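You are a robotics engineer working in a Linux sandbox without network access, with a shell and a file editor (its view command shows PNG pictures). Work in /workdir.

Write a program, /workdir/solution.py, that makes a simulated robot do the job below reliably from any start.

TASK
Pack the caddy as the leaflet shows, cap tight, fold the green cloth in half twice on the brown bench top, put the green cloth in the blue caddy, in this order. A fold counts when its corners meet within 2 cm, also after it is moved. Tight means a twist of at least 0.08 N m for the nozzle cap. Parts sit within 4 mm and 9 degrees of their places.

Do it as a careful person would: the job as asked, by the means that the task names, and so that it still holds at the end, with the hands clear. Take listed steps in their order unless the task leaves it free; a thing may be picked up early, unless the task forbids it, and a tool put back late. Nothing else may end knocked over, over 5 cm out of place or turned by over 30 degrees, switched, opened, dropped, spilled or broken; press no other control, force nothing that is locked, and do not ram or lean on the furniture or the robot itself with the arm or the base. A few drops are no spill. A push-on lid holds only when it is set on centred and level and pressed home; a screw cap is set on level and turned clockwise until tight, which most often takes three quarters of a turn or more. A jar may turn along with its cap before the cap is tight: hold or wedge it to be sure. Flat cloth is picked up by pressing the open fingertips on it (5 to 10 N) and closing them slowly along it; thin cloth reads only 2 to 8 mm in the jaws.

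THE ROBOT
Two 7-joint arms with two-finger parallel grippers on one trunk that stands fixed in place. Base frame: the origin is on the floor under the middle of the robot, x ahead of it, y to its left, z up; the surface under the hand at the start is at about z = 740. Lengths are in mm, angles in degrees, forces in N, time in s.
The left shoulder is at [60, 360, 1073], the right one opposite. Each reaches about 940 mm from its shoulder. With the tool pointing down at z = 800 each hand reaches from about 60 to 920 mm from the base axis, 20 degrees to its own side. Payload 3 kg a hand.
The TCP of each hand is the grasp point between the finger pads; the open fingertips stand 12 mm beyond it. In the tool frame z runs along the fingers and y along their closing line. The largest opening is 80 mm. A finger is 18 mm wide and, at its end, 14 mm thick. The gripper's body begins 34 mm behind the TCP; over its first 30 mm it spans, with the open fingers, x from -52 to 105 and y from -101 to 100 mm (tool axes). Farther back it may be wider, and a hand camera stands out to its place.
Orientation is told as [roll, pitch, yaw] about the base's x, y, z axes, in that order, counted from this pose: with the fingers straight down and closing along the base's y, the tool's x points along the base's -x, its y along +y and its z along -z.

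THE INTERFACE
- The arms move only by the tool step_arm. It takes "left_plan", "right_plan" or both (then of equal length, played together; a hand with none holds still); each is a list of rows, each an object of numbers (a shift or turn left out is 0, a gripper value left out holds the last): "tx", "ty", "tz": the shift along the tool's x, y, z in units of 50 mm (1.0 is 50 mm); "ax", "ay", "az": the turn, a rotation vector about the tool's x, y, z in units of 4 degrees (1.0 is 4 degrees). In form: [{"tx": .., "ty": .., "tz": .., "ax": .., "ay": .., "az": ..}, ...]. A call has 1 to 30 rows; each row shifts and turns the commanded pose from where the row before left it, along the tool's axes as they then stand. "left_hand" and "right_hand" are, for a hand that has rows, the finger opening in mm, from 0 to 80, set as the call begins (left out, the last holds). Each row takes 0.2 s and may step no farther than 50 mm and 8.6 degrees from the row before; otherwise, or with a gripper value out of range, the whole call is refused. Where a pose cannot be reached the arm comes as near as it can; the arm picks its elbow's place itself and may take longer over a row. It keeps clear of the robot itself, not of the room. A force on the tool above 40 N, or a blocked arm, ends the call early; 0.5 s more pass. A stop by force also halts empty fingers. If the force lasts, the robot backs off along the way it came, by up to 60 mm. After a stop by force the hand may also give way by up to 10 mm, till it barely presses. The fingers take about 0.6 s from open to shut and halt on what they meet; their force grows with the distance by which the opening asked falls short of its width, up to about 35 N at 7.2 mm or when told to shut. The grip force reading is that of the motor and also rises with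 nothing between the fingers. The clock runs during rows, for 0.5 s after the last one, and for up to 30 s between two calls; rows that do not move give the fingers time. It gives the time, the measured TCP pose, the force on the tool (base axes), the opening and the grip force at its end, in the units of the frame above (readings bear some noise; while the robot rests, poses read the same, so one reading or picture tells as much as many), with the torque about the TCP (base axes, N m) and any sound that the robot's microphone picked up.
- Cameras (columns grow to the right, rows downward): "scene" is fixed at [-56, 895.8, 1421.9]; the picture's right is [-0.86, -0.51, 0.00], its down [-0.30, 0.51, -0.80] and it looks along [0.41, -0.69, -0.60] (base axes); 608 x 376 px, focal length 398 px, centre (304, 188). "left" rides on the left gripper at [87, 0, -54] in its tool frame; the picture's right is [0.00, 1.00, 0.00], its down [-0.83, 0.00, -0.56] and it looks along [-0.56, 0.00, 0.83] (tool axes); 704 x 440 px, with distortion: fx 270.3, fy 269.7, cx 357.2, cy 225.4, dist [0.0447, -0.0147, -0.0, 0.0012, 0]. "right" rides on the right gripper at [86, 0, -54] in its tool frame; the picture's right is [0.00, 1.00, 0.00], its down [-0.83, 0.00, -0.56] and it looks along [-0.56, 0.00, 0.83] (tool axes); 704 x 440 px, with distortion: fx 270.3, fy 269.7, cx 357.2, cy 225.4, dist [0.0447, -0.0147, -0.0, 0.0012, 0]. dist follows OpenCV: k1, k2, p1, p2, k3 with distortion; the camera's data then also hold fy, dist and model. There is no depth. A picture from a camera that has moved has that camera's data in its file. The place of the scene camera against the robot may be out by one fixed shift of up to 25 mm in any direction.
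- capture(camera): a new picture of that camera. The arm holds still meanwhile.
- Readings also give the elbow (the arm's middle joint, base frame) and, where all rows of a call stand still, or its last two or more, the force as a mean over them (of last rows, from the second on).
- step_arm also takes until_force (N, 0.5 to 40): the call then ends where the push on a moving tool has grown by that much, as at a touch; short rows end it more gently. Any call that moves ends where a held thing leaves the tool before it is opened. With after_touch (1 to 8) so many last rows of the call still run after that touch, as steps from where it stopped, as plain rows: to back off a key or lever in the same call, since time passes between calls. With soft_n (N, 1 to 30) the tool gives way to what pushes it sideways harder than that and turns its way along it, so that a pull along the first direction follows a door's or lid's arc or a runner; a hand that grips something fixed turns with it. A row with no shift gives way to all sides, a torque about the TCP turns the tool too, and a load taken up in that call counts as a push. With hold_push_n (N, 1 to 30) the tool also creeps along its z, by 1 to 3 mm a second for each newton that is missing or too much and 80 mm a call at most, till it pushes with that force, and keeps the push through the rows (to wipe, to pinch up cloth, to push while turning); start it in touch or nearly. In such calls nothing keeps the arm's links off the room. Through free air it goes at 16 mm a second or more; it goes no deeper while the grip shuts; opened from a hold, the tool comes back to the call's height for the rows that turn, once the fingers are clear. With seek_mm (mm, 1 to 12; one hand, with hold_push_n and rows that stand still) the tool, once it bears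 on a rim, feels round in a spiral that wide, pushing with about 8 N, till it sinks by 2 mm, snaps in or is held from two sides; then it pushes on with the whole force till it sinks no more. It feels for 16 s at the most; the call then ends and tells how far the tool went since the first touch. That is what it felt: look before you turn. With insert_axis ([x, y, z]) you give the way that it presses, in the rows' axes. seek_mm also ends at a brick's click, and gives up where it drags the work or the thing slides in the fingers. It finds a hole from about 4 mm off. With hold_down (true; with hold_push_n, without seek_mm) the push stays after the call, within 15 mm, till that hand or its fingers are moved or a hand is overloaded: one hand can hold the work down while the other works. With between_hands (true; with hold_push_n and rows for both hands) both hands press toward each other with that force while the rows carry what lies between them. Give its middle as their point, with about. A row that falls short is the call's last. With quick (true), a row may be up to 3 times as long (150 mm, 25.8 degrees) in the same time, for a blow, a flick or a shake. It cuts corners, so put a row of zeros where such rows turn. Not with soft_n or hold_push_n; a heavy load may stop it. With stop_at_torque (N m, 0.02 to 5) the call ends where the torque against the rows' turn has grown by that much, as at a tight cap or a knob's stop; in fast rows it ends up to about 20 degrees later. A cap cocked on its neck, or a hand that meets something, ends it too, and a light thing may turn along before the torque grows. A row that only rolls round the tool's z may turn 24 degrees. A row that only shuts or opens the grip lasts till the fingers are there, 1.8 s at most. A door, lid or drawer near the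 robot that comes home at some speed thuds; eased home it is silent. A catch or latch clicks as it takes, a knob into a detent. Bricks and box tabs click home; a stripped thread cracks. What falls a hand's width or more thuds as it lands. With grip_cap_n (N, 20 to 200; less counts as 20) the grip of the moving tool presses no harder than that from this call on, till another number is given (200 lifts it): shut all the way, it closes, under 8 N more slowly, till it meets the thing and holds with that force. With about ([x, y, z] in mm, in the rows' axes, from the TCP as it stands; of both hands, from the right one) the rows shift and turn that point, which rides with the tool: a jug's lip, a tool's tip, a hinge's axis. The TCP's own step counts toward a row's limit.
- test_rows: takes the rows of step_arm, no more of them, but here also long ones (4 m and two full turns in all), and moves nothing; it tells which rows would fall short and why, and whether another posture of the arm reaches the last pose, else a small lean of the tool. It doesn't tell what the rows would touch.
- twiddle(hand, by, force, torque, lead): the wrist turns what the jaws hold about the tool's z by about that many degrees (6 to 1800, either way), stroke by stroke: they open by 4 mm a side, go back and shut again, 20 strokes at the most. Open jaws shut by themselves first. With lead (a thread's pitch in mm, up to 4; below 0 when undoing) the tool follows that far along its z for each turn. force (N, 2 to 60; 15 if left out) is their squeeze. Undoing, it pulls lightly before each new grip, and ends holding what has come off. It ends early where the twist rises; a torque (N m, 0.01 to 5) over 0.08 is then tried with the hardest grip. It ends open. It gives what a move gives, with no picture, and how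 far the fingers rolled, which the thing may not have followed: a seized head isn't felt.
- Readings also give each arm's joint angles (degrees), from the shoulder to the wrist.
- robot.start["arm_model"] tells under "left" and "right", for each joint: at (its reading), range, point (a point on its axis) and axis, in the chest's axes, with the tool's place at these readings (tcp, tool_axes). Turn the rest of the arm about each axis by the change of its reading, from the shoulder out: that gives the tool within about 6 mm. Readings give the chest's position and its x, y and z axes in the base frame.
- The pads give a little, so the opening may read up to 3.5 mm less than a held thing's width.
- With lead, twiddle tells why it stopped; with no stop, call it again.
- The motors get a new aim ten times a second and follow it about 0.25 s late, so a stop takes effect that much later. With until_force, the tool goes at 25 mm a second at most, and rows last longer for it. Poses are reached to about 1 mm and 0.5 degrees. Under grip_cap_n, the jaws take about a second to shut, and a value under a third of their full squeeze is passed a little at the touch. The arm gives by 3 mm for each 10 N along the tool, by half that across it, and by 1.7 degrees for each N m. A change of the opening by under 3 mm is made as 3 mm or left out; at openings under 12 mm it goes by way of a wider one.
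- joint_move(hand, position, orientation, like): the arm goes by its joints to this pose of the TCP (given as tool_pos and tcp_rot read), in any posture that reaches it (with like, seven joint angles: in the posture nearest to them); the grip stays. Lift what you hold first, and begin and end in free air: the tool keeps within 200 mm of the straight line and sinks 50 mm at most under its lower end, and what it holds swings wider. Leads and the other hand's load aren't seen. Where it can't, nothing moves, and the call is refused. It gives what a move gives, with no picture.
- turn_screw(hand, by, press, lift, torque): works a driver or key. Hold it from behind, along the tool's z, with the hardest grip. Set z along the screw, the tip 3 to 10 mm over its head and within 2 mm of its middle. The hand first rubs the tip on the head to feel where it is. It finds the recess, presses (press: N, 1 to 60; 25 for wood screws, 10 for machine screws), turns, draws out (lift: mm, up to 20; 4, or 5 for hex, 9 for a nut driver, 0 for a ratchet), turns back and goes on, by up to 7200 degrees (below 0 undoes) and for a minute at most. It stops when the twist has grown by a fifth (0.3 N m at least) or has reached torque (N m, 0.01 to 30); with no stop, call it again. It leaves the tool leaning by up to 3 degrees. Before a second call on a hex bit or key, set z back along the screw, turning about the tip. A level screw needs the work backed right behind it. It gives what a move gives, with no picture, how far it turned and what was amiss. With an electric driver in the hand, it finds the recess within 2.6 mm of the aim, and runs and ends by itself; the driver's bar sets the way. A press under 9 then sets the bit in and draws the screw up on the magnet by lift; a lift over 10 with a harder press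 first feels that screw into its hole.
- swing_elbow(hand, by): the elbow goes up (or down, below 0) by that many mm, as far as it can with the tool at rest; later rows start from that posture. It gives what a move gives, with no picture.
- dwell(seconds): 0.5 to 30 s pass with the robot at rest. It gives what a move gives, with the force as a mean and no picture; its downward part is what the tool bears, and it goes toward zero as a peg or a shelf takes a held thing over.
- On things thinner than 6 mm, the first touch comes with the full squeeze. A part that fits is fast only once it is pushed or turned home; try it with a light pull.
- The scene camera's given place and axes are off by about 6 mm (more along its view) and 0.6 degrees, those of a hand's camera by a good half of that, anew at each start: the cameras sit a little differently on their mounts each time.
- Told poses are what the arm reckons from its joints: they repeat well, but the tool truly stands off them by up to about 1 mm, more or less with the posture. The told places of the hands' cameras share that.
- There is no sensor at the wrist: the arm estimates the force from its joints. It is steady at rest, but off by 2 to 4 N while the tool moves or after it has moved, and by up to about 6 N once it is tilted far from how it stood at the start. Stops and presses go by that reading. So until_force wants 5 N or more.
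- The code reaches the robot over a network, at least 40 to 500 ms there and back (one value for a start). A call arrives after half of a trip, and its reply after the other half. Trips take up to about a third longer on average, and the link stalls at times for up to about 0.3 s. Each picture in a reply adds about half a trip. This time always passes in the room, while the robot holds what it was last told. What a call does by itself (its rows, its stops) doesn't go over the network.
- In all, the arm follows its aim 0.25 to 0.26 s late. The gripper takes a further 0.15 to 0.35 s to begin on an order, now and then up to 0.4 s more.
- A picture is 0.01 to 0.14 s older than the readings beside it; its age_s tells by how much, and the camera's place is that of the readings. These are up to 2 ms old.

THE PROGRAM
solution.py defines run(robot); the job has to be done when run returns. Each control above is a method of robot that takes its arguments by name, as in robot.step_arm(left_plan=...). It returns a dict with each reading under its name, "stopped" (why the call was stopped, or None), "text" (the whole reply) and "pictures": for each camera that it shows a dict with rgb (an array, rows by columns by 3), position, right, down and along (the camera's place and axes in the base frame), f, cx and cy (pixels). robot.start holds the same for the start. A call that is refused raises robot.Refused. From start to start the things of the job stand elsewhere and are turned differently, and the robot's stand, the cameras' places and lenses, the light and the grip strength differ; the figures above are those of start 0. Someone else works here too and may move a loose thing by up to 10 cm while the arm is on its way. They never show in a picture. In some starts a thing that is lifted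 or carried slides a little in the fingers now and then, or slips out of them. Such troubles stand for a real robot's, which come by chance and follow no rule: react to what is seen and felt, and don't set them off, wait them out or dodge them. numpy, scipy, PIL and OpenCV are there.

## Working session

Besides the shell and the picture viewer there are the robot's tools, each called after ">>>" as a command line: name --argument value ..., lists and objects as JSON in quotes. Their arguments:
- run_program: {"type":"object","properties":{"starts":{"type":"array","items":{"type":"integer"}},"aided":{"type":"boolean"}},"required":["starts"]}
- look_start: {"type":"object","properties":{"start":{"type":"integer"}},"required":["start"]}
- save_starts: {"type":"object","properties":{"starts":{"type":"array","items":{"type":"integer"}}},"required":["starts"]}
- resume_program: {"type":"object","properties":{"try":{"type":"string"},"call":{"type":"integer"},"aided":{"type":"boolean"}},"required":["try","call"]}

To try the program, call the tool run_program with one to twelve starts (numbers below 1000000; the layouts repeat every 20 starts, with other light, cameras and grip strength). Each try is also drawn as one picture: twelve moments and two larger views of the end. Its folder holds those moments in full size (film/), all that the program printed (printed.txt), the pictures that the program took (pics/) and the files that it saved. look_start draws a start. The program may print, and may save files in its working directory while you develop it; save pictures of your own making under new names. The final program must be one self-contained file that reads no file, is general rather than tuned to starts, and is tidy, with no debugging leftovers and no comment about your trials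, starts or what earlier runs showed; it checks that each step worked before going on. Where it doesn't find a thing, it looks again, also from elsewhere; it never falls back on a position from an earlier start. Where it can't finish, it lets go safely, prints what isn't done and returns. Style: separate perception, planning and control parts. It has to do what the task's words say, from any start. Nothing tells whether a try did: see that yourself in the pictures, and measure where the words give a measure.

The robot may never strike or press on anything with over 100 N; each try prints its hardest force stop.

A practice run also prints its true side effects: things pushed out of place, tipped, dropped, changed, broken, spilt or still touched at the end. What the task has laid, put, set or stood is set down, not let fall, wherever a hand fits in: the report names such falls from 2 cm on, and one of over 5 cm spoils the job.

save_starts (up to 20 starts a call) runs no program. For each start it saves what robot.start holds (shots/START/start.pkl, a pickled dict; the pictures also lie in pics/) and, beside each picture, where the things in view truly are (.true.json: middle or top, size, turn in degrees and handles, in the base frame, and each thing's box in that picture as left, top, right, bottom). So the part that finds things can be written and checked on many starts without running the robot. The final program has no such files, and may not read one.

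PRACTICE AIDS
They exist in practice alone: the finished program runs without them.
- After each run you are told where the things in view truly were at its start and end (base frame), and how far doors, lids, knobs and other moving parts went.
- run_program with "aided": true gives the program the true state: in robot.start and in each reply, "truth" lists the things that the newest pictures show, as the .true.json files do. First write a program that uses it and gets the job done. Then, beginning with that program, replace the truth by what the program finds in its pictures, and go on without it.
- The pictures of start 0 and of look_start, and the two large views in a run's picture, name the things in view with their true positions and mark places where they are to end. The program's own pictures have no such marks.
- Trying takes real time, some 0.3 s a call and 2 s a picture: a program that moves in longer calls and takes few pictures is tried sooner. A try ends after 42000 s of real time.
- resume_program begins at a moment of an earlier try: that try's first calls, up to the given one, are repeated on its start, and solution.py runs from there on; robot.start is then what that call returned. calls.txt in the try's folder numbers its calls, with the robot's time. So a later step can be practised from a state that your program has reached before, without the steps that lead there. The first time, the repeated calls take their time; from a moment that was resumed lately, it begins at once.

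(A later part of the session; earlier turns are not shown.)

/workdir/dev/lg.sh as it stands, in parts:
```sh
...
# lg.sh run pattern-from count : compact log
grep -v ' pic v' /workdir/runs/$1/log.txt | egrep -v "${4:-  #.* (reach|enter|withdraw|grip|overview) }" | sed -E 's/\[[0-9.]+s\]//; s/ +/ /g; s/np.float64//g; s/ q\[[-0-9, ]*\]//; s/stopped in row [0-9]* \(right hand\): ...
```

>>> run_program --starts '[241,243,244,245,246,249,252,253,254,255]' --aided true

```text
start 241: the program ran to its end; ended at 210 s after 88 calls; force stops 0; side effects: none; picture: runs/046_start241/film.png
truly, at the start (base frame, mm): square bottle middle [778.0, -301.0, 795.0], turned -111.0 degrees; round brush middle [603.0, -320.0, 808.0], turned -90.0 degrees; flat pencil middle [557.0, -320.0, 806.0], turned -90.0 degrees; clamp pad middle [699.0, -323.0, 770.0], turned 32.0 degrees; clamp pad middle [458.0, -361.0, 770.0], turned -160.0 degrees; nozzle cap middle [800.0, -199.0, 755.0], turned -70.0 degrees; green cloth middle [635.0, 307.0, 741.0], its own corners [[418.0, 458.0, 741.0], [441.0, 138.0, 741.0], [843.0, 162.0, 741.0], [820.0, 482.0, 741.0]], 100% lying open; brown bench top top [745.0, 85.0, 740.0], turned -90.0 degrees; blue caddy top [570.0, -75.0, 746.0], turned -90.0 degrees; yellow rib middle [524.0, -607.0, 761.0], turned -90.0 degrees; white rib middle [514.0, -570.0, 761.0], turned -90.0 degrees; main spar middle [445.0, -850.0, 758.0], turned -90.0 degrees; blue rib middle [519.0, -533.0, 761.0], turned -90.0 degrees; hinge spar middle [489.0, -850.0, 758.0], turned -90.0 degrees; red rib middle [526.0, -496.0, 761.0], turned -90.0 degrees; black rib middle [516.0, -459.0, 761.0], turned -90.0 degrees
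truly, at the end (base frame, mm): square bottle middle [778.0, -301.0, 795.0], turned -111.0 degrees; round brush middle [603.0, -320.0, 808.0], turned -90.0 degrees; flat pencil middle [557.0, -320.0, 806.0], turned -90.0 degrees; clamp pad middle [699.0, -323.0, 770.0], turned 32.0 degrees; clamp pad middle [458.0, -361.0, 770.0], turned -160.0 degrees; nozzle cap middle [800.0, -199.0, 755.0], turned -70.0 degrees; green cloth middle [536.0, 218.0, 737.0], its own corners [[379.0, 140.0, 678.0], [378.0, 135.0, 685.0], [733.0, 148.0, 743.0], [727.0, 150.0, 741.0]], 47% lying open; brown bench top top [745.0, 85.0, 740.0], turned -90.0 degrees; blue caddy top [570.0, -75.0, 746.0], turned -90.0 degrees; green rib middle [521.0, -422.0, 761.0], turned -90.0 degrees; blue caddy middle [570.0, -110.0, 761.0], turned -90.0 degrees; black rib middle [516.0, -459.0, 761.0], turned -90.0 degrees; red rib middle [526.0, -496.0, 761.0], turned -90.0 degrees; blue rib middle [519.0, -533.0, 761.0], turned -90.0 degrees; tip block middle [712.0, -441.0, 760.0], turned -90.0 degrees; white rib middle [514.0, -570.0, 761.0], turned -90.0 degrees
Cloth: the cloth does not lie flat
Cloth: the cloth does not lie flat
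gave up

start 243: the program ran to its end; ended at 153 s after 70 calls; force stops 0; side effects: none; picture: runs/046_start243/film.png
truly, at the start (base frame, mm): square bottle middle [709.0, -182.0, 795.0], turned 178.0 degrees; round brush middle [553.0, -320.0, 808.0], turned -90.0 degrees; flat pencil middle [507.0, -320.0, 806.0], turned -90.0 degrees; clamp pad middle [523.0, -282.0, 770.0], turned 5.0 degrees; clamp pad middle [417.0, -320.0, 775.0], turned -90.0 degrees; nozzle cap middle [757.0, -294.0, 755.0], turned -111.0 degrees; green cloth middle [595.0, 295.0, 741.0], its own corners [[363.0, 421.0, 741.0], [421.0, 105.0, 741.0], [818.0, 174.0, 741.0], [759.0, 490.0, 741.0]], 100% lying open; brown bench top top [695.0, 85.0, 740.0], turned -90.0 degrees; blue caddy top [520.0, -75.0, 746.0], turned -90.0 degrees; blue caddy middle [520.0, -110.0, 761.0], turned -90.0 degrees; green rib middle [471.0, -422.0, 761.0], turned -90.0 degrees; tip block middle [662.0, -441.0, 760.0], turned -90.0 degrees; black rib middle [466.0, -459.0, 761.0], turned -90.0 degrees; red rib middle [476.0, -496.0, 761.0], turned -90.0 degrees; root block middle [678.0, -515.0, 757.0], turned -90.0 degrees; blue rib middle [469.0, -533.0, 761.0], turned -90.0 degrees
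truly, at the end (base frame, mm): square bottle middle [709.0, -182.0, 795.0], turned 178.0 degrees; round brush middle [553.0, -320.0, 808.0], turned -90.0 degrees; flat pencil middle [507.0, -320.0, 806.0], turned -90.0 degrees; clamp pad middle [523.0, -282.0, 770.0], turned 5.0 degrees; clamp pad middle [417.0, -320.0, 775.0], turned -90.0 degrees; nozzle cap middle [757.0, -294.0, 755.0], turned -111.0 degrees; green cloth middle [520.0, 230.0, 742.0], its own corners [[321.0, 155.0, 723.0], [324.0, 149.0, 730.0], [719.0, 156.0, 743.0], [714.0, 159.0, 741.0]], 53% lying open; brown bench top top [695.0, 85.0, 740.0], turned -90.0 degrees; blue caddy top [520.0, -75.0, 746.0], turned -90.0 degrees; iron weight middle [455.0, 625.0, 770.0], turned -90.0 degrees; blue caddy middle [520.0, -110.0, 761.0], turned -90.0 degrees; star knob middle [555.0, 630.0, 750.0], turned -90.0 degrees; locating dowel middle [411.0, 720.0, 765.0], turned -90.0 degrees
Cloth: the cloth is not where it was
Cloth: the cloth is not where it was
gave up

start 244: the program ran to its end; ended at 184 s after 86 calls; force stops 0; side effects: none; picture: runs/046_start244/film.png
truly, at the start (base frame, mm): square bottle middle [689.0, -251.0, 795.0], turned 81.0 degrees; round brush middle [503.0, -370.0, 808.0], turned -90.0 degrees; flat pencil middle [457.0, -370.0, 806.0], turned -90.0 degrees; clamp pad middle [427.0, -416.0, 770.0], turned -167.0 degrees; clamp pad middle [551.0, -407.0, 770.0], turned -173.0 degrees; nozzle cap middle [645.0, -338.0, 755.0], turned 26.0 degrees; green cloth middle [557.0, 244.0, 741.0], its own corners [[376.0, 436.0, 741.0], [333.0, 117.0, 741.0], [731.0, 59.0, 741.0], [774.0, 378.0, 741.0]], 100% lying open; brown bench top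 top [645.0, 35.0, 740.0], turned -90.0 degrees; blue caddy top [470.0, -125.0, 746.0], turned -90.0 degrees; green rib middle [421.0, -472.0, 761.0], turned -90.0 degrees; tip block middle [612.0, -491.0, 760.0], turned -90.0 degrees; black rib middle [416.0, -509.0, 761.0], turned -90.0 degrees; red rib middle [426.0, -546.0, 761.0], turned -90.0 degrees; root block middle [628.0, -565.0, 757.0], turned -90.0 degrees; blue rib middle [419.0, -583.0, 761.0], turned -90.0 degrees; blue caddy middle [470.0, -160.0, 761.0], turned -90.0 degrees
truly, at the end (base frame, mm): square bottle middle [689.0, -251.0, 795.0], turned 81.0 degrees; round brush middle [503.0, -370.0, 808.0], turned -90.0 degrees; flat pencil middle [457.0, -370.0, 806.0], turned -90.0 degrees; clamp pad middle [427.0, -416.0, 770.0], turned -167.0 degrees; clamp pad middle [551.0, -407.0, 770.0], turned -173.0 degrees; nozzle cap middle [645.0, -338.0, 755.0], turned 26.0 degrees; green cloth middle [436.0, 316.0, 738.0], its own corners [[282.0, 242.0, 677.0], [280.0, 237.0, 685.0], [632.0, 242.0, 743.0], [626.0, 246.0, 741.0]], 47% lying open; brown bench top top [645.0, 35.0, 740.0], turned -90.0 degrees; blue caddy top [470.0, -125.0, 746.0], turned -90.0 degrees; blue caddy middle [470.0, -160.0, 761.0], turned -90.0 degrees; green rib middle [421.0, -472.0, 761.0], turned -90.0 degrees; black rib middle [416.0, -509.0, 761.0], turned -90.0 degrees; tip block middle [612.0, -491.0, 760.0], turned -90.0 degrees; red rib middle [426.0, -546.0, 761.0], turned -90.0 degrees; iron weight middle [405.0, 575.0, 770.0], turned -90.0 degrees; clamp screw middle [637.0, 548.0, 831.0], turned -90.0 degrees
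Cloth: the arm found no way there
Cloth: the cloth does not lie flat
gave up

start 245: the program ran to its end; ended at 163 s after 85 calls; force stops 0; side effects: none; picture: runs/046_start245/film.png
truly, at the start (base frame, mm): square bottle middle [686.0, -365.0, 795.0], turned -167.0 degrees; round brush middle [553.0, -370.0, 808.0], turned -90.0 degrees; flat pencil middle [507.0, -370.0, 806.0], turned -90.0 degrees; clamp pad middle [735.0, -254.0, 770.0], turned 56.0 degrees; clamp pad middle [360.0, -321.0, 770.0], turned -119.0 degrees; nozzle cap middle [609.0, -365.0, 755.0], turned -21.0 degrees; green cloth middle [602.0, 249.0, 741.0], its own corners [[360.0, 354.0, 741.0], [446.0, 44.0, 741.0], [835.0, 148.0, 741.0], [748.0, 458.0, 741.0]], 100% lying open; brown bench top top [695.0, 35.0, 740.0], turned -90.0 degrees; blue caddy top [520.0, -125.0, 746.0], turned -90.0 degrees; blue caddy middle [520.0, -160.0, 761.0], turned -90.0 degrees; green rib middle [471.0, -472.0, 761.0], turned -90.0 degrees; black rib middle [466.0, -509.0, 761.0], turned -90.0 degrees; tip block middle [662.0, -491.0, 760.0], turned -90.0 degrees; red rib middle [476.0, -546.0, 761.0], turned -90.0 degrees; clamp screw middle [687.0, 548.0, 831.0], turned -90.0 degrees; upright c-clamp middle [671.0, 548.0, 793.0], turned -90.0 degrees
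truly, at the end (base frame, mm): square bottle middle [686.0, -365.0, 795.0], turned -167.0 degrees; round brush middle [553.0, -370.0, 808.0], turned -90.0 degrees; flat pencil middle [507.0, -370.0, 806.0], turned -90.0 degrees; clamp pad middle [735.0, -254.0, 770.0], turned 56.0 degrees; clamp pad middle [360.0, -321.0, 770.0], turned -119.0 degrees; nozzle cap middle [609.0, -365.0, 755.0], turned -21.0 degrees; green cloth middle [488.0, 245.0, 738.0], its own corners [[328.0, 166.0, 682.0], [326.0, 162.0, 688.0], [684.0, 173.0, 743.0], [680.0, 177.0, 741.0]], 48% lying open; brown bench top top [695.0, 35.0, 740.0], turned -90.0 degrees; blue caddy top [520.0, -125.0, 746.0], turned -90.0 degrees; blue caddy middle [520.0, -160.0, 761.0], turned -90.0 degrees; green rib middle [471.0, -472.0, 761.0], turned -90.0 degrees; black rib middle [466.0, -509.0, 761.0], turned -90.0 degrees; red rib middle [476.0, -546.0, 761.0], turned -90.0 degrees; tip block middle [662.0, -491.0, 760.0], turned -90.0 degrees; blue rib middle [469.0, -583.0, 761.0], turned -90.0 degrees; white rib middle [464.0, -620.0, 761.0], turned -90.0 degrees
Cloth: the cloth does not lie flat
Cloth: the cloth does not lie flat
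gave up

start 246: the program ran to its end; ended at 154 s after 74 calls; force stops 0; side effects: none; picture: runs/046_start246/film.png
truly, at the start (base frame, mm): square bottle middle [671.0, -266.0, 795.0], turned 62.0 degrees; round brush middle [553.0, -270.0, 808.0], turned -90.0 degrees; flat pencil middle [507.0, -270.0, 806.0], turned -90.0 degrees; clamp pad middle [760.0, -288.0, 770.0], turned -23.0 degrees; clamp pad middle [562.0, -349.0, 746.0], turned 22.0 degrees; nozzle cap middle [749.0, -201.0, 755.0], turned -135.0 degrees; green cloth middle [571.0, 364.0, 741.0], its own corners [[386.0, 553.0, 741.0], [349.0, 234.0, 741.0], [748.0, 183.0, 741.0], [785.0, 502.0, 741.0]], 100% lying open; brown bench top top [695.0, 135.0, 740.0], turned -90.0 degrees; blue caddy top [520.0, -25.0, 746.0], turned -90.0 degrees; blue caddy middle [520.0, -60.0, 761.0], turned -90.0 degrees; green rib middle [471.0, -372.0, 761.0], turned -90.0 degrees; black rib middle [466.0, -409.0, 761.0], turned -90.0 degrees; red rib middle [477.0, -446.0, 761.0], turned -90.0 degrees; tip block middle [663.0, -390.0, 760.0], turned -90.0 degrees; blue rib middle [469.0, -483.0, 761.0], turned -90.0 degrees; white rib middle [464.0, -520.0, 761.0], turned -90.0 degrees
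truly, at the end (base frame, mm): square bottle middle [671.0, -266.0, 795.0], turned 62.0 degrees; round brush middle [553.0, -270.0, 808.0], turned -90.0 degrees; flat pencil middle [507.0, -270.0, 806.0], turned -90.0 degrees; clamp pad middle [760.0, -288.0, 770.0], turned -23.0 degrees; clamp pad middle [562.0, -349.0, 746.0], turned 22.0 degrees; nozzle cap middle [749.0, -201.0, 755.0], turned -135.0 degrees; green cloth middle [518.0, 250.0, 742.0], its own corners [[322.0, 177.0, 718.0], [324.0, 170.0, 728.0], [718.0, 178.0, 743.0], [712.0, 180.0, 741.0]], 53% lying open; brown bench top top [695.0, 135.0, 740.0], turned -90.0 degrees; blue caddy top [520.0, -25.0, 746.0], turned -90.0 degrees; blue caddy middle [520.0, -60.0, 761.0], turned -90.0 degrees; iron weight middle [455.0, 675.0, 770.0], turned -90.0 degrees; star knob middle [555.0, 680.0, 750.0], turned -90.0 degrees
Cloth: the arm found no way there
Cloth: the cloth is not where it was
gave up

start 249: the program ran to its end; ended at 172 s after 86 calls; force stops 0; side effects: none; picture: runs/046_start249/film.png
truly, at the start (base frame, mm): square bottle middle [748.0, -347.0, 795.0], turned 155.0 degrees; round brush middle [553.0, -420.0, 808.0], turned -90.0 degrees; flat pencil middle [507.0, -420.0, 806.0], turned -90.0 degrees; clamp pad middle [674.0, -438.0, 770.0], turned 41.0 degrees; clamp pad middle [361.0, -397.0, 770.0], turned 22.0 degrees; nozzle cap middle [616.0, -399.0, 755.0], turned -90.0 degrees; green cloth middle [574.0, 139.0, 741.0], its own corners [[383.0, 322.0, 741.0], [356.0, 2.0, 741.0], [757.0, -37.0, 741.0], [784.0, 284.0, 741.0]], 100% lying open; brown bench top top [695.0, -15.0, 740.0], turned -90.0 degrees; blue caddy top [520.0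, -175.0, 746.0], turned -90.0 degrees; blue caddy middle [520.0, -210.0, 761.0], turned -90.0 degrees; green rib middle [471.0, -522.0, 761.0], turned -90.0 degrees; black rib middle [466.0, -559.0, 761.0], turned -90.0 degrees; red rib middle [476.0, -596.0, 761.0], turned -90.0 degrees; blue rib middle [469.0, -633.0, 761.0], turned -90.0 degrees; tip block middle [662.0, -541.0, 760.0], turned -90.0 degrees
truly, at the end (base frame, mm): square bottle middle [748.0, -347.0, 795.0], turned 155.0 degrees; round brush middle [553.0, -420.0, 808.0], turned -90.0 degrees; flat pencil middle [507.0, -420.0, 806.0], turned -90.0 degrees; clamp pad middle [674.0, -438.0, 770.0], turned 41.0 degrees; clamp pad middle [361.0, -397.0, 770.0], turned 22.0 degrees; nozzle cap middle [616.0, -399.0, 755.0], turned -90.0 degrees; green cloth middle [487.0, 240.0, 738.0], its own corners [[329.0, 166.0, 678.0], [328.0, 160.0, 686.0], [684.0, 169.0, 743.0], [677.0, 169.0, 741.0]], 47% lying open; brown bench top top [695.0, -15.0, 740.0], turned -90.0 degrees; blue caddy top [520.0, -175.0, 746.0], turned -90.0 degrees; blue caddy middle [520.0, -210.0, 761.0], turned -90.0 degrees; green rib middle [471.0, -522.0, 761.0], turned -90.0 degrees; black rib middle [466.0, -559.0, 761.0], turned -90.0 degrees; tip block middle [662.0, -541.0, 760.0], turned -90.0 degrees; red rib middle [476.0, -596.0, 761.0], turned -90.0 degrees; iron weight middle [455.0, 525.0, 770.0], turned -90.0 degrees; clamp screw middle [687.0, 498.0, 831.0], turned -90.0 degrees
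Cloth: the arm found no way there
Cloth: the cloth does not lie flat
gave up

start 252: the program ran to its end; ended at 144 s after 68 calls; force stops 0; side effects: none; picture: runs/046_start252/film.png
truly, at the start (base frame, mm): square bottle middle [652.0, -299.0, 795.0], turned 121.0 degrees; round brush middle [503.0, -320.0, 808.0], turned -90.0 degrees; flat pencil middle [457.0, -320.0, 806.0], turned -90.0 degrees; clamp pad middle [412.0, -320.0, 775.0], turned -90.0 degrees; clamp pad middle [367.0, -320.0, 775.0], turned -90.0 degrees; nozzle cap middle [657.0, -206.0, 755.0], turned -156.0 degrees; green cloth middle [537.0, 325.0, 741.0], its own corners [[354.0, 515.0, 741.0], [314.0, 196.0, 741.0], [713.0, 142.0, 741.0], [752.0, 461.0, 741.0]], 100% lying open; brown bench top top [645.0, 85.0, 740.0], turned -90.0 degrees; blue caddy top [470.0, -75.0, 746.0], turned -90.0 degrees; blue caddy middle [470.0, -110.0, 761.0], turned -90.0 degrees; green rib middle [421.0, -422.0, 761.0], turned -90.0 degrees; black rib middle [416.0, -459.0, 761.0], turned -90.0 degrees; tip block middle [612.0, -441.0, 760.0], turned -90.0 degrees; red rib middle [426.0, -496.0, 761.0], turned -90.0 degrees; clamp screw middle [637.0, 598.0, 831.0], turned -90.0 degrees; blue rib middle [419.0, -533.0, 761.0], turned -90.0 degrees
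truly, at the end (base frame, mm): square bottle middle [652.0, -299.0, 795.0], turned 121.0 degrees; round brush middle [503.0, -320.0, 808.0], turned -90.0 degrees; flat pencil middle [457.0, -320.0, 806.0], turned -90.0 degrees; clamp pad middle [412.0, -320.0, 775.0], turned -90.0 degrees; nozzle cap middle [657.0, -206.0, 755.0], turned -156.0 degrees; green cloth middle [468.0, 306.0, 742.0], its own corners [[272.0, 231.0, 719.0], [274.0, 226.0, 727.0], [667.0, 230.0, 743.0], [661.0, 235.0, 741.0]], 53% lying open; brown bench top top [645.0, 85.0, 740.0], turned -90.0 degrees; blue caddy top [470.0, -75.0, 746.0], turned -90.0 degrees; iron weight middle [405.0, 625.0, 770.0], turned -90.0 degrees; locating dowel middle [361.0, 720.0, 765.0], turned -90.0 degrees; star knob middle [505.0, 630.0, 750.0], turned -90.0 degrees; locating dowel middle [361.0, 765.0, 765.0], turned -90.0 degrees; clamp screw middle [637.0, 598.0, 831.0], turned -90.0 degrees; upright c-clamp middle [621.0, 598.0, 793.0], turned -90.0 degrees; star knob middle [505.0, 705.0, 750.0], turned -90.0 degrees; blue caddy middle [470.0, -110.0, 761.0], turned -90.0 degrees
Cloth: the arm found no way there
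Cloth: the cloth is not where it was
gave up

start 253: the program ran to its end; ended at 133 s after 64 calls; force stops 0; side effects: none; picture: runs/046_start253/film.png
truly, at the start (base frame, mm): square bottle middle [729.0, -360.0, 795.0], turned -165.0 degrees; round brush middle [603.0, -370.0, 808.0], turned -90.0 degrees; flat pencil middle [557.0, -370.0, 806.0], turned -90.0 degrees; clamp pad middle [746.0, -229.0, 770.0], turned -59.0 degrees; clamp pad middle [546.0, -420.0, 770.0], turned -79.0 degrees; nozzle cap middle [815.0, -379.0, 755.0], turned -36.0 degrees; green cloth middle [689.0, 227.0, 741.0], its own corners [[484.0, 394.0, 741.0], [483.0, 72.0, 741.0], [886.0, 67.0, 741.0], [885.0, 389.0, 741.0]], 100% lying open; brown bench top top [745.0, 35.0, 740.0], turned -90.0 degrees; blue caddy top [570.0, -125.0, 746.0], turned -90.0 degrees; green rib middle [521.0, -472.0, 761.0], turned -90.0 degrees; black rib middle [516.0, -509.0, 761.0], turned -90.0 degrees; red rib middle [527.0, -546.0, 761.0], turned -90.0 degrees; tip block middle [713.0, -490.0, 760.0], turned -90.0 degrees; blue rib middle [519.0, -583.0, 761.0], turned -90.0 degrees; blue caddy middle [570.0, -160.0, 761.0], turned -90.0 degrees; white rib middle [514.0, -620.0, 761.0], turned -90.0 degrees
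truly, at the end (base frame, mm): square bottle middle [729.0, -360.0, 795.0], turned -165.0 degrees; round brush middle [603.0, -370.0, 808.0], turned -90.0 degrees; flat pencil middle [557.0, -370.0, 806.0], turned -90.0 degrees; clamp pad middle [746.0, -229.0, 770.0], turned -59.0 degrees; clamp pad middle [546.0, -420.0, 770.0], turned -79.0 degrees; nozzle cap middle [815.0, -379.0, 755.0], turned -36.0 degrees; green cloth middle [569.0, 211.0, 742.0], its own corners [[371.0, 136.0, 722.0], [374.0, 130.0, 729.0], [768.0, 138.0, 743.0], [761.0, 138.0, 741.0]], 53% lying open; brown bench top top [745.0, 35.0, 740.0], turned -90.0 degrees; blue caddy top [570.0, -125.0, 746.0], turned -90.0 degrees; iron weight middle [505.0, 575.0, 770.0], turned -90.0 degrees; star knob middle [605.0, 580.0, 750.0], turned -90.0 degrees; locating dowel middle [461.0, 670.0, 765.0], turned -90.0 degrees; blue caddy middle [570.0, -160.0, 761.0], turned -90.0 degrees; upright c-clamp middle [720.0, 548.0, 793.0], turned -90.0 degrees; clamp screw middle [737.0, 548.0, 831.0], turned -90.0 degrees; locating dowel middle [461.0, 715.0, 765.0], turned -90.0 degrees
Cloth: the arm found no way there
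Cloth: the cloth is not where it was
gave up

start 254: the program ran to its end; ended at 156 s after 72 calls; force stops 0; side effects: none; picture: runs/046_start254/film.png
truly, at the start (base frame, mm): square bottle middle [821.0, -322.0, 795.0], turned -71.0 degrees; round brush middle [653.0, -370.0, 808.0], turned -90.0 degrees; flat pencil middle [607.0, -370.0, 806.0], turned -90.0 degrees; clamp pad middle [641.0, -408.0, 770.0], turned 3.0 degrees; clamp pad middle [469.0, -349.0, 770.0], turned 117.0 degrees; nozzle cap middle [748.0, -378.0, 755.0], turned -21.0 degrees; green cloth middle [668.0, 198.0, 741.0], its own corners [[478.0, 382.0, 741.0], [449.0, 62.0, 741.0], [850.0, 22.0, 741.0], [879.0, 342.0, 741.0]], 100% lying open; brown bench top top [795.0, 35.0, 740.0], turned -90.0 degrees; blue caddy top [620.0, -125.0, 746.0], turned -90.0 degrees; green rib middle [571.0, -472.0, 761.0], turned -90.0 degrees; blue caddy middle [620.0, -160.0, 761.0], turned -90.0 degrees; black rib middle [566.0, -509.0, 761.0], turned -90.0 degrees; red rib middle [577.0, -546.0, 761.0], turned -90.0 degrees; tip block middle [763.0, -490.0, 760.0], turned -90.0 degrees; blue rib middle [569.0, -583.0, 761.0], turned -90.0 degrees; white rib middle [564.0, -620.0, 761.0], turned -90.0 degrees
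truly, at the end (base frame, mm): square bottle middle [821.0, -322.0, 795.0], turned -71.0 degrees; round brush middle [653.0, -370.0, 808.0], turned -90.0 degrees; flat pencil middle [607.0, -370.0, 806.0], turned -90.0 degrees; clamp pad middle [641.0, -408.0, 770.0], turned 3.0 degrees; clamp pad middle [469.0, -349.0, 770.0], turned 117.0 degrees; nozzle cap middle [748.0, -378.0, 755.0], turned -21.0 degrees; green cloth middle [616.0, 166.0, 742.0], its own corners [[423.0, 94.0, 713.0], [421.0, 88.0, 726.0], [815.0, 90.0, 743.0], [808.0, 92.0, 741.0]], 52% lying open; brown bench top top [795.0, 35.0, 740.0], turned -90.0 degrees; blue caddy top [620.0, -125.0, 746.0], turned -90.0 degrees; blue caddy middle [620.0, -160.0, 761.0], turned -90.0 degrees; iron weight middle [555.0, 575.0, 770.0], turned -90.0 degrees; star knob middle [655.0, 580.0, 750.0], turned -90.0 degrees; locating dowel middle [511.0, 670.0, 765.0], turned -90.0 degrees
Cloth: the cloth is not where it was
Cloth: the cloth is not where it was
gave up

start 255: the program ran to its end; ended at 135 s after 69 calls; force stops 0; side effects: none; picture: runs/046_start255/film.png
truly, at the start (base frame, mm): square bottle middle [728.0, -273.0, 795.0], turned 113.0 degrees; round brush middle [603.0, -270.0, 808.0], turned -90.0 degrees; flat pencil middle [557.0, -270.0, 806.0], turned -90.0 degrees; clamp pad middle [421.0, -254.0, 770.0], turned -122.0 degrees; clamp pad middle [461.0, -320.0, 770.0], turned -52.0 degrees; nozzle cap middle [793.0, -132.0, 755.0], turned 25.0 degrees; green cloth middle [622.0, 318.0, 741.0], its own corners [[440.0, 509.0, 741.0], [398.0, 190.0, 741.0], [797.0, 134.0, 741.0], [838.0, 453.0, 741.0]], 100% lying open; brown bench top top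 [745.0, 135.0, 740.0], turned -90.0 degrees; blue caddy top [570.0, -25.0, 746.0], turned -90.0 degrees; green rib middle [521.0, -372.0, 761.0], turned -90.0 degrees; black rib middle [516.0, -409.0, 761.0], turned -90.0 degrees; blue caddy middle [570.0, -60.0, 761.0], turned -90.0 degrees; red rib middle [526.0, -446.0, 761.0], turned -90.0 degrees; blue rib middle [519.0, -483.0, 761.0], turned -90.0 degrees; tip block middle [712.0, -391.0, 760.0], turned -90.0 degrees; white rib middle [514.0, -520.0, 761.0], turned -90.0 degrees
truly, at the end (base frame, mm): square bottle middle [728.0, -273.0, 795.0], turned 113.0 degrees; round brush middle [603.0, -270.0, 808.0], turned -90.0 degrees; flat pencil middle [557.0, -270.0, 806.0], turned -90.0 degrees; clamp pad middle [461.0, -320.0, 770.0], turned -52.0 degrees; nozzle cap middle [793.0, -132.0, 755.0], turned 25.0 degrees; green cloth middle [564.0, 261.0, 742.0], its own corners [[372.0, 193.0, 711.0], [371.0, 186.0, 725.0], [763.0, 186.0, 743.0], [756.0, 186.0, 741.0]], 52% lying open; brown bench top top [745.0, 135.0, 740.0], turned -90.0 degrees; blue caddy top [570.0, -25.0, 746.0], turned -90.0 degrees; blue caddy middle [570.0, -60.0, 761.0], turned -90.0 degrees; iron weight middle [505.0, 675.0, 770.0], turned -90.0 degrees; star knob middle [605.0, 680.0, 750.0], turned -90.0 degrees; locating dowel middle [461.0, 770.0, 765.0], turned -90.0 degrees
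Cloth: the cloth is not where it was
Cloth: the cloth is not where it was
gave up
```

```bash
cd /workdir; for n in 241 244 245 249 253 254; do echo "== $n"; grep -E "^(find_cloth|prepare|first_fold|second_fold|shoves|!!|== REC|clamp|   REFUSED|calib)" runs/046_start$n/log.txt | sed -E 's/np.float64//g; s/ +/ /g; s/, /,/g' | cut -c1-250; done
```

```text
== 241
calibrate [-0.8 2.3 6. ] [0.21,-0.08,0.07] [ 570.5 -110.4 739.7]/[-0.1 0. ] q0.84 [1.6s]
calibrate [ 3.5 -0.2 -3.3] [-0.14,-0.02,0.51] [ 568.5 -108.9 739.3]/[-0.5 0. ] q0.83 [1.6s]
prepare Bench(near=(391.0),left=(549.0)) err [-4.5 14.4] [2.1s]
find_cloth size [404.9 325.1] full 0.98 centre [628.7 310.6] head 3.1 err [[-4,0],[-2,5],[-2,-4],[1,0]] own [[418,458,741],[441,138,741],[843,162,741],[820,482,741]] [0.2s]
first_fold c33 n150 r10(-177,-28)[446 302 765] l3(-177,-15)[811 319 765] [0.8s]
find_cloth size [407.6 163.8] full 0.98 centre [603.7 179.2] head -1.3 err [[-2,-6],[-1,-4]] own [[397,105,741],[403,100,742],[805,100,743],[799,102,741]] FOLD1 [[6,-5],[6,-2]] [0.4s]
second_fold c24 n150 [135. 295.] r17(-89,-45)[688 154 765] l7(90,-45)[688 276 765] [3.9s]
shoves c0 left (-1,0)->(1,0) to [566. 221. 0.] 1 [0.5s]
find_cloth size [402.3 164. ] full 0.96 centre [569.9 217.4] head 0.6 err [[-4,-2],[-2,-4]] own [[371,138,727],[375,133,734],[770,143,743],[764,145,741]] FOLD1 [[4,-5],[6,-2]] [0.3s]
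shoves c0 left (0,0)->(0,0) to [563. 214. 0.] -1 [0.4s]
find_cloth size [398. 164.] full 0.96 centre [568.8 215.5] head 0.0 err [[0,-3],[-2,-4]] own [[374,140,715],[372,135,726],[767,139,743],[761,141,741]] FOLD1 [[-2,-5],[6,-2]] [0.2s]
shoves c0 left (0,0)->(0,0) to [561. 212. 0.] -1 [0.4s]
find_cloth size [384.6 163.8] full 0.97 centre [568.2 211.8] head -1.0 err [[2,-3],[-2,-4]] own [[375,138,707],[370,133,718],[759,134,743],[753,136,741]] FOLD1 [[-5,-5],[6,-2]] [0.2s]
shoves c0 left (-1,0)->(0,0) to [554. 220. 0.] 1 [0.4s]
find_cloth size [370.3 162.5] full 0.98 centre [565.4 218.9] head 0.2 err [[3,-1],[-2,-4]] own [[375,141,696],[375,135,705],[750,145,743],[744,147,741]] FOLD1 [[0,-6],[6,-2]] [0.2s]
shoves c0 left (0,0)->(1,0) to [547. 221. 0.] 1 [0.4s]
find_cloth size [348.8 161.9] full 0.98 centre [557.8 220.6] head 0.7 err [[4,0],[-2,-4]] own [[379,140,678],[378,135,685],[733,148,743],[727,150,741]] [0.3s]
== RECOVER
find_cloth size [349. 161.7] full 0.98 centre [558.5 220.7] head 0.8 err [[5,0],[-1,-3]] own [[379,140,678],[378,135,685],[733,148,743],[727,150,741]] [0.3s]
== RECOVER
== 244
calibrate [ 4.3 0.9 -2.1] [-0.06,-0.02,-0.21] [ 469.9 -159.7 739.7]/[0.1 0. ] q0.88 [1.7s]
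calibrate [-0.2 -1. -2.1] [-0.3,-0.01,0.37] [ 468.7 -159.9 739.6]/[-0.4 0. ] q0.84 [1.5s]
prepare Bench(near=(291.0),left=(498.0)) err [-3.9 12.7] [1.9s]
find_cloth size [403.7 324.9] full 0.98 centre [551.4 247.4] head -8.6 err [[-4,0],[-1,4],[-3,-3],[0,-1]] own [[376,436,741],[333,117,741],[731,59,741],[774,378,741]] [0.3s]
first_fold c22 n150 r3(171,-15)[372 276 765] l6(-8,15)[731 219 765] [1.0s]
!! find_cloth Trouble the arm found no way there
== RECOVER
find_cloth size [408.3 163.9] full 0.98 centre [525.4 162.1] head -0.6 err [[-2,-9],[-1,-5]] own [[319,88,741],[326,82,741],[728,86,743],[722,90,741]] FOLD1 [[6,-4]] [0.3s]
second_fold c62 n150 [235. 395.] r43(-90,-45)[619 254 765] l19(90,-34)[623 376 765] [1.5s]
shoves c6 right (0,0)->(1,0) to [466. 322. 0.] 1 [0.3s]
find_cloth size [399.7 163.1] full 0.96 centre [468.7 317.9] head 0.6 err [[-1,-2],[-1,-4]] own [[271,241,724],[275,235,731],[665,244,743],[659,248,741]] FOLD1 [[4,-6],[6,-4]] [0.3s]
shoves c6 right (0,0)->(-1,0) to [462. 311. 0.] -1 [0.2s]
find_cloth size [388.4 163.5] full 0.96 centre [467.6 317.1] head -0.4 err [[1,-3],[-2,-5]] own [[276,242,708],[270,237,721],[661,242,743],[655,246,741]] FOLD1 [[-6,-5],[6,-4]] [0.3s]
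shoves c6 right (0,0)->(0,0) to [456. 320. 0.] 1 [0.2s]
find_cloth size [370.3 161.7] full 0.98 centre [467.4 320.3] head -0.1 err [[6,0],[-2,-4]] own [[275,245,696],[275,238,705],[651,245,743],[645,248,741]] FOLD1 [[0,-7],[6,-3]] [0.3s]
shoves c6 right (0,0)->(0,0) to [447. 318. 0.] 0 [0.2s]
find_cloth size [349.3 161.5] full 0.98 centre [458.8 316.3] head 0.0 err [[4,-3],[-2,-5]] own [[282,242,677],[280,237,685],[632,242,743],[626,246,741]] [0.3s]
== RECOVER
== 245
calibrate [ 1.6 -2.1 -2.6] [0.19,-0.52,-0.15] [ 519.6 -160.1 739.6]/[-0.1 0. ] q0.84 [1.6s]
calibrate [ 2.6 -1.4 -6.1] [-0.33,-0.3,0.12] [ 519.5 -159.8 739.6]/[-0.1 0. ] q0.90 [1.6s]
prepare Bench(near=(344.0),left=(498.0)) err [-0.6 13.1] [1.9s]
find_cloth size [403.9 324.6] full 0.98 centre [597.8 251.4] head 15.0 err [[0,0],[-1,3],[1,-2],[2,1]] own [[360,354,741],[446,44,741],[835,148,741],[748,458,741]] [0.2s]
first_fold c3 n150 r2(14,15)[422 205 765] l1(-165,0)[774 298 765] [0.9s]
find_cloth size [408. 163.4] full 0.98 centre [556.5 129.6] head -0.6 err [[-5,-3],[2,-4]] own [[350,54,741],[354,50,742],[756,53,743],[751,56,741]] FOLD1 [[4,-4],[5,-3]] [0.3s]
second_fold c35 n150 [160. 320.] r23(-90,-45)[676 179 765] l12(90,-45)[676 301 765] [4.7s]
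shoves c0 left (0,0)->(0,0) to [519. 246. 0.] 1 [0.5s]
find_cloth size [401.9 164.2] full 0.96 centre [521.5 237.9] head -0.4 err [[-2,-4],[2,-3]] own [[321,163,728],[324,159,734],[715,160,743],[711,164,741]] FOLD1 [[3,-4],[4,-4]] [0.3s]
shoves c0 left (0,0)->(0,0) to [516. 239. 0.] -1 [0.4s]
find_cloth size [395.3 164. ] full 0.96 centre [523.3 240.5] head -0.6 err [[2,-4],[1,-3]] own [[323,167,717],[324,162,724],[715,162,743],[711,165,741]] FOLD1 [[1,-5],[4,-3]] [0.3s]
shoves c0 left (179,0)->(179,0) to [513. 240. 0.] -0 [0.4s]
find_cloth size [385.9 162.9] full 0.97 centre [520.6 240.4] head -0.4 err [[3,-4],[1,-3]] own [[326,165,708],[322,161,717],[709,164,743],[705,168,741]] FOLD1 [[-4,-4],[4,-4]] [0.4s]
shoves c0 left (179,0)->(-179,0) to [508. 245. 0.] 1 [0.4s]
find_cloth size [370.9 162. ] full 0.98 centre [517.7 244.2] head 0.6 err [[7,-2],[1,-3]] own [[324,166,697],[324,160,704],[700,171,743],[696,174,741]] FOLD1 [[0,-6],[4,-3]] [0.3s]
shoves c1 left (-179,0)->(-179,0) to [500. 245. 0.] 1 [0.4s]
find_cloth size [353. 161.6] full 0.98 centre [511. 246.7] head 0.5 err [[4,-5],[2,-2]] own [[328,166,682],[326,162,688],[684,173,743],[680,177,741]] [0.3s]
== RECOVER
find_cloth size [353.1 161.7] full 0.98 centre [511. 246.3] head 0.6 err [[6,-2],[1,-2]] own [[328,166,682],[326,162,688],[684,173,743],[680,177,741]] [0.3s]
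== RECOVER
== 249
calibrate [-1.9 -1.4 -3.9] [0.03,-0.07,-0.12] [ 520.8 -209. 739.4]/[0. 0.] q0.81 [1.7s]
calibrate [-2.1 -1.3 3.8] [-0.25,-0.1,-0.2] [ 519.4 -210.8 739.7]/[-0. 0.] q0.82 [1.5s]
prepare Bench(near=(344.0),left=(447.0)) err [-1.8 11. ] [2.0s]
find_cloth size [404.1 325.2] full 0.98 centre [570.9 141.2] head -5.3 err [[0,-3],[1,1],[1,-4],[2,-1]] own [[383,322,741],[356,2,741],[757,-37,741],[784,284,741]] [0.2s]
first_fold c7 n150 r4(174,-28)[390 159 765] l2(174,-15)[752 123 765] [1.0s]
!! find_cloth Trouble the arm found no way there
== RECOVER
find_cloth size [409. 164.1] full 0.98 centre [577. 112.] head -0.5 err [[-7,-4],[2,-6]] own [[368,39,741],[375,33,742],[777,37,743],[770,36,741]] FOLD1 [[7,-6],[7,1]] [0.3s]
second_fold c37 n150 [156. 316.] r21(-90,-45)[676 175 765] l15(90,-34)[676 297 765] [4.6s]
shoves c0 left (0,0)->(1,0) to [519. 243. 0.] 1 [0.4s]
find_cloth size [400.8 164.4] full 0.96 centre [520.8 239.7] head 0.9 err [[0,-4],[2,-4]] own [[320,163,724],[325,158,732],[716,165,743],[709,165,741]] FOLD1 [[5,-5],[7,0]] [0.2s]
shoves c0 left (0,0)->(-1,0) to [515. 232. 0.] -1 [0.3s]
find_cloth size [393.9 165.1] full 0.95 centre [519.5 238.5] head -0.1 err [[3,-5],[1,-4]] own [[324,166,711],[320,160,724],[713,161,743],[707,161,741]] FOLD1 [[-4,-6],[6,0]] [0.3s]
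shoves c0 left (179,0)->(179,0) to [512. 237. 0.] -0 [0.3s]
find_cloth size [385.7 163.6] full 0.96 centre [519.7 234.5] head -0.2 err [[4,-6],[2,-5]] own [[321,162,707],[319,156,718],[708,160,743],[702,160,741]] FOLD1 [[-2,-6],[6,0]] [0.2s]
shoves c0 left (179,0)->(-178,0) to [508. 243. 0.] 1 [0.4s]
find_cloth size [369.6 162.4] full 0.97 centre [517.4 242.3] head 0.9 err [[6,-3],[2,-4]] own [[326,166,695],[326,159,705],[699,170,743],[692,170,741]] FOLD1 [[0,-7],[7,0]] [0.3s]
shoves c0 left (-179,0)->(-179,0) to [500. 240. 0.] 1 [0.3s]
find_cloth size [351.5 162.3] full 0.98 centre [510.9 241.9] head 0.9 err [[7,-3],[2,-4]] own [[329,166,678],[328,160,686],[684,169,743],[677,169,741]] [0.3s]
== RECOVER
== 253
calibrate [ 0.6 -1.5 -5.7] [-0.11,0.23,0.11] [ 570.4 -159.3 740. ]/[-0. 0.] q0.73 [1.7s]
calibrate [ 2. 0.9 -2.5] [0.02,-0.11,-0.06] [ 569.2 -159.5 739.4]/[0. 0.] q0.81 [1.6s]
prepare Bench(near=(394.0),left=(498.0)) err [-1.4 12.3] [2.0s]
find_cloth size [403.1 324.1] full 0.98 centre [683.9 230. ] head -0.5 err [[0,-1],[-2,2],[-1,-2],[0,0]] own [[484,394,741],[483,72,741],[886,67,741],[885,389,741]] [0.3s]
first_fold c34 n150 r5(179,-28)[502 233 765] l14(179,-28)[865 227 765] [0.8s]
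!! find_cloth Trouble the arm found no way there
== RECOVER
find_cloth size [408. 163.7] full 0.98 centre [608. 127.7] head -0.3 err [[-7,-4],[0,-4]] own [[401,53,741],[407,48,742],[809,52,743],[802,52,741]] FOLD1 [[6,-5],[7,0]] [0.4s]
second_fold c23 n150 [131. 291.] r17(-89,-45)[691 150 765] l6(90,-45)[691 272 765] [4.6s]
shoves c0 left (0,0)->(1,0) to [569. 218. 0.] 1 [0.5s]
find_cloth size [401.9 163.3] full 0.96 centre [571.1 210.9] head 0.6 err [[-4,-3],[0,-4]] own [[371,133,729],[376,128,736],[768,137,743],[761,137,741]] FOLD1 [[5,-5],[7,0]] [0.3s]
shoves c0 left (0,0)->(0,0) to [566. 211. 0.] -0 [0.4s]
find_cloth size [400.6 164. ] full 0.96 centre [570.8 212.5] head 0.9 err [[1,-3],[0,-4]] own [[371,136,722],[374,130,729],[768,138,743],[761,138,741]] FOLD1 [[3,-6],[7,0]] [0.3s]
second_fold c23 n150 [127. 292.] r16(-89,-45)[691 146 765] l6(90,-45)[691 273 765] [0.5s]
!! clamp Trouble the cloth is not where it was
== RECOVER
== 254
calibrate [ 2. 1.8 -1.8] [-0.18,0.35,-0.01] [ 620.5 -159.7 739.7]/[-0.1 0. ] q0.86 [1.7s]
calibrate [0.1 3.8 0.7] [0.37,0.29,-0.05] [ 619.4 -160. 739.3]/[-0.1 0. ] q0.88 [1.5s]
prepare Bench(near=(445.0),left=(498.0)) err [-0.5 12.7] [2.0s]
find_cloth size [403.7 324.7] full 0.98 centre [663.7 201. ] head -5.6 err [[-1,-2],[0,2],[0,-3],[0,0]] own [[478,382,741],[449,62,741],[850,22,741],[879,342,741]] [0.3s]
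first_fold c26 n150 r4(174,-28)[483 220 765] l18(174,-28)[845 182 765] [0.8s]
find_cloth size [408.3 163.2] full 0.98 centre [658.9 128.5] head -0.8 err [[-7,-2],[1,-3]] own [[449,55,741],[457,49,742],[859,50,743],[851,52,741]] FOLD1 [[8,-6],[8,-2]] [0.4s]
second_fold c21 n150 [ 85. 245.] r14(-89,-45)[707 104 765] l7(90,-45)[707 226 765] [3.2s]
shoves c0 left (0,0)->(1,0) to [620. 173. 0.] 1 [0.4s]
find_cloth size [401.8 163.6] full 0.96 centre [621.7 167.7] head 1.1 err [[-1,-3],[1,-3]] own [[421,90,725],[426,84,733],[819,94,743],[812,95,741]] FOLD1 [[5,-6],[7,-1]] [0.3s]
shoves c0 left (1,0)->(0,0) to [617. 162. 0.] -1 [0.4s]
find_cloth size [399. 164.3] full 0.95 centre [619.5 167.6] head 0.4 err [[4,-4],[1,-3]] own [[423,94,713],[421,88,726],[815,90,743],[808,92,741]] FOLD1 [[-2,-6],[7,-2]] [0.3s]
second_fold c18 n150 [ 84. 250.] r14(-89,-45)[707 103 765] l5(90,-45)[707 231 765] [0.3s]
!! clamp Trouble the cloth is not where it was
== RECOVER
find_cloth size [398.9 164. ] full 0.95 centre [619.1 167.8] head 0.2 err [[3,-4],[0,-3]] own [[423,94,713],[421,88,726],[815,90,743],[808,92,741]] FOLD1 [[-2,-6],[7,-2]] [0.3s]
second_fold c19 n150 [ 84. 249.] r14(-89,-45)[707 103 765] l5(90,-45)[707 230 765] [0.3s]
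!! clamp Trouble the cloth is not where it was
== RECOVER
```

```bash
cd /workdir; grep -hE "^(EDGE|hem|CLAMP)" runs/032_start{112,34,49,5,81}/log.txt | tr -s ' ' | cut -c1-170; for n in 244 253; do grep -B7 -m1 '!! find_cloth' runs/046_start$n/log.txt | tr -s ' '| cut -c1-260; done; grep -h -B1 '!! clamp' runs/046_start*/log.txt | grep pic | head -3; grep -h -B1 'REFUSED' runs/046_start*/log.txt | grep -v "^--" | tr -s ' '| cut -c1-200 | sort | uniq -c | sort -rn | head -12
```

```text
EDGE [-27.5 408. 0. ] [-29.7 210. 0. ] 410 [319.5 2.5 0. ] droop [729. 720.]
CLAMP [2.9, 3.1]
hem 10.0 ins 16.5
EDGE [-27.6 268. 0. ] [-29.1 71. 0. ] 270 [319.6 2. 0. ] droop [729. 714.]
CLAMP [3.0, 3.3]
hem 2.0 ins 13.0
EDGE [-26. 104. 0.] [-26.7 263.8 0. ] spread 16.4 droop [732. 738. 742. 733.]
CLAMP [4.4, 4.4]
EDGE [-26.7 89.5 0. ] [-19. 247. 0.] 250 [399.7 2. 0. ] droop [724. 731.]
CLAMP [2.5, 2.6]
hem 9.5 ins 19.5
EDGE [-30.9 180. 0. ] [-27.9 338.5 0. ] spread 15.3 droop [731. 729. 731. 733.]
CLAMP [4.2, 4.2]
EDGE [-26.6 92. 0. ] [-16. 250. 0.] 250 [399.6 -3. 0. ] droop [725. 732.]
CLAMP [2.8, 2.8]
hem 11.0 ins 16.5
EDGE [-29.4 180. 0. ] [-26.2 340.8 0. ] spread 14.0 droop [742. 741. 730. 731.]
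CLAMP [4.5, 3.8]
EDGE [-26.4 119. 0. ] [-16. 278. 0.] 280 [399.4 -0.5 0. ] droop [726. 732.]
CLAMP [2.7, 2.7]
hem 10.0 ins 16.0
EDGE [-30. 122. 0.] [-25.4 279. 0. ] spread 11.2 droop [738. 738. 732. 733.]
CLAMP [4.3, 4.1]
 #25 step_ t48(136) touch_down {'until_force': 5} l [730.5, 220.3, 755.7] [0.2, -14.9, -8.9] F[-0.9, 1.3, -0.2] w49.9 q[-13, 52, 24, 100, -48, 22, 35] ["stopped in row 9 (left hand): the force on the tool changed by as much as was asked; the commanded pose now
 #26 step_ t51(169) grip {'hold_push_n': 8} r [374.3, 277.2, 755.8] [-0.2, 15.1, 171.0] F[-0.8, -3.0, 8.6] w2.4 q[46, 57, 25, 85, -51, 47, -74] l [732.9, 219.6, 755.4] [0.1, -15.0, -8.9] F[-1.1, 1.9, 7.6] w2.2 q[-12, 52, 24, 100, -48, 22, 35] 
 #27 step_ t55(217) play r [338.7, 48.3, 920.4] [0.4, 15.1, -180.0] F[1.5, -0.4, 0.3] w2.4 q[18, 4, 39, 142, -31, 31, -97] l [701.6, 48.4, 918.4] [0.2, -14.9, -0.1] F[-1.3, 1.2, -0.8] w2.2 q[-1, 38, 33, 97, -40, 42, 51] 
 #28 step_ t58(254) play r [338.9, 228.9, 760.5] [8.5, 14.8, -177.7] F[-0.7, -3.4, -1.1] w2.4 q[44, 50, 27, 96, -52, 51, -80] l [702.4, 230.6, 764.3] [-8.3, -14.9, 2.3] F[0.0, 0.0, -0.5] w2.2 q[-18, 48, 26, 109, -45, 15, 41] 
 #29 step_ t60(263) grip r [338.9, 228.8, 760.7] [8.5, 14.8, -177.8] F[-1.3, -3.3, -1.2] w60.0 q[44, 50, 27, 96, -52, 51, -80] l [702.3, 230.5, 764.4] [-8.3, -14.9, 2.3] F[0.3, 0.0, -0.5] w60.0 q[-18, 48, 26, 109, -45, 15, 41] 
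 #30 step_ t62(267) play r [339.2, 236.0, 875.2] [0.1, 15.0, 180.0] F[-1.3, -3.4, -1.1] w60.0 q[37, 36, 33, 104, -47, 48, -82] l [703.8, 235.4, 873.6] [-0.3, -15.2, 0.2] F[-0.7, 0.2, -1.9] w60.0 q[-21, 34, 32, 112, -42, 28, 40] 
 #31 step_ t67(276) enter r [427.2, -93.4, 987.2] [6.9, 4.0, -64.7] F[0.7, -2.6, -0.1] w60.0 q[-55, 92, 107, 141, -82, 95, -208] ['right hand out of reach, approached as far as the arm can: row 15 (row 15: joint 7 at its end (1 is at the shoulder); short by 8.
!! find_cloth Trouble the arm found no way there
 #25 step_ t46(134) touch_down {'until_force': 5} l [865.1, 227.4, 755.7] [-0.2, 28.2, 179.0] F[0.3, 1.5, 2.7] w50.0 q[-11, 72, 28, 67, -61, 26, -137] ["stopped in row 9 (left hand): the force on the tool changed by as much as was asked; the commanded pose now
 #26 step_ t52(192) grip {'hold_push_n': 8} r [505.6, 233.7, 756.4] [-0.2, 28.1, 178.9] F[-0.8, 1.6, 8.0] w2.9 q[41, 58, 19, 82, -66, 41, -78] l [867.9, 226.5, 755.5] [-0.3, 28.4, 178.9] F[-1.0, 1.3, 10.3] w2.7 q[-10, 72, 28, 66, -61, 26, -137] 
 #27 step_ t56(235) play r [423.3, 13.3, 920.6] [0.1, 27.8, -179.7] F[0.1, 1.1, 1.5] w2.9 q[21, 6, 25, 140, -59, 26, -82] l [786.0, 14.2, 919.1] [0.0, 28.0, -179.8] F[-0.2, 0.8, 0.5] w2.5 q[2, 52, 34, 78, -58, 41, -120] 
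 #28 step_ t60(265) play r [422.5, 194.8, 760.5] [9.2, 27.4, -175.6] F[0.0, -1.8, 0.9] w2.9 q[42, 49, 22, 98, -68, 48, -73] l [785.0, 195.4, 764.7] [8.9, 27.5, -176.0] F[-1.5, 0.1, 0.9] w2.5 q[-14, 60, 26, 90, -68, 14, -119] 
 #29 step_ t61(276) grip r [422.4, 194.5, 760.8] [9.1, 27.4, -175.5] F[-1.6, -0.9, 3.2] w59.9 q[42, 49, 22, 98, -68, 48, -73] l [785.2, 195.8, 764.6] [8.8, 27.4, -176.0] F[-2.5, -0.1, 1.4] w59.8 q[-14, 60, 26, 90, -68, 14, -119] 
 #30 step_ t63(278) play r [422.3, 200.2, 875.0] [0.0, 28.0, 179.9] F[-1.3, -1.4, 1.0] w60.1 q[36, 35, 27, 106, -62, 44, -75] l [785.0, 202.2, 874.0] [0.0, 27.9, 179.9] F[-1.3, 0.5, 0.1] w59.8 q[-16, 45, 31, 97, -62, 25, -125] 
 #31 step_ t67(289) enter r [457.5, -94.4, 983.3] [13.5, 8.7, -67.2] F[-1.9, -2.1, 0.5] w60.1 q[-58, 95, 104, 142, -90, 89, -209] ['right hand out of reach, approached as far as the arm can: row 15 (row 15: joint 7 at its end (1 is at the shoulder); short by 2
!! find_cloth Trouble the arm found no way there
   #57 pic v013 step>fold_strip>clamp_overhang>clamp>confirm>look
   #67 pic v015 step>fold_strip>clamp_overhang>clamp>confirm>look
   #71 pic v015 step>fold_strip>clamp_overhang>clamp>confirm>look
```

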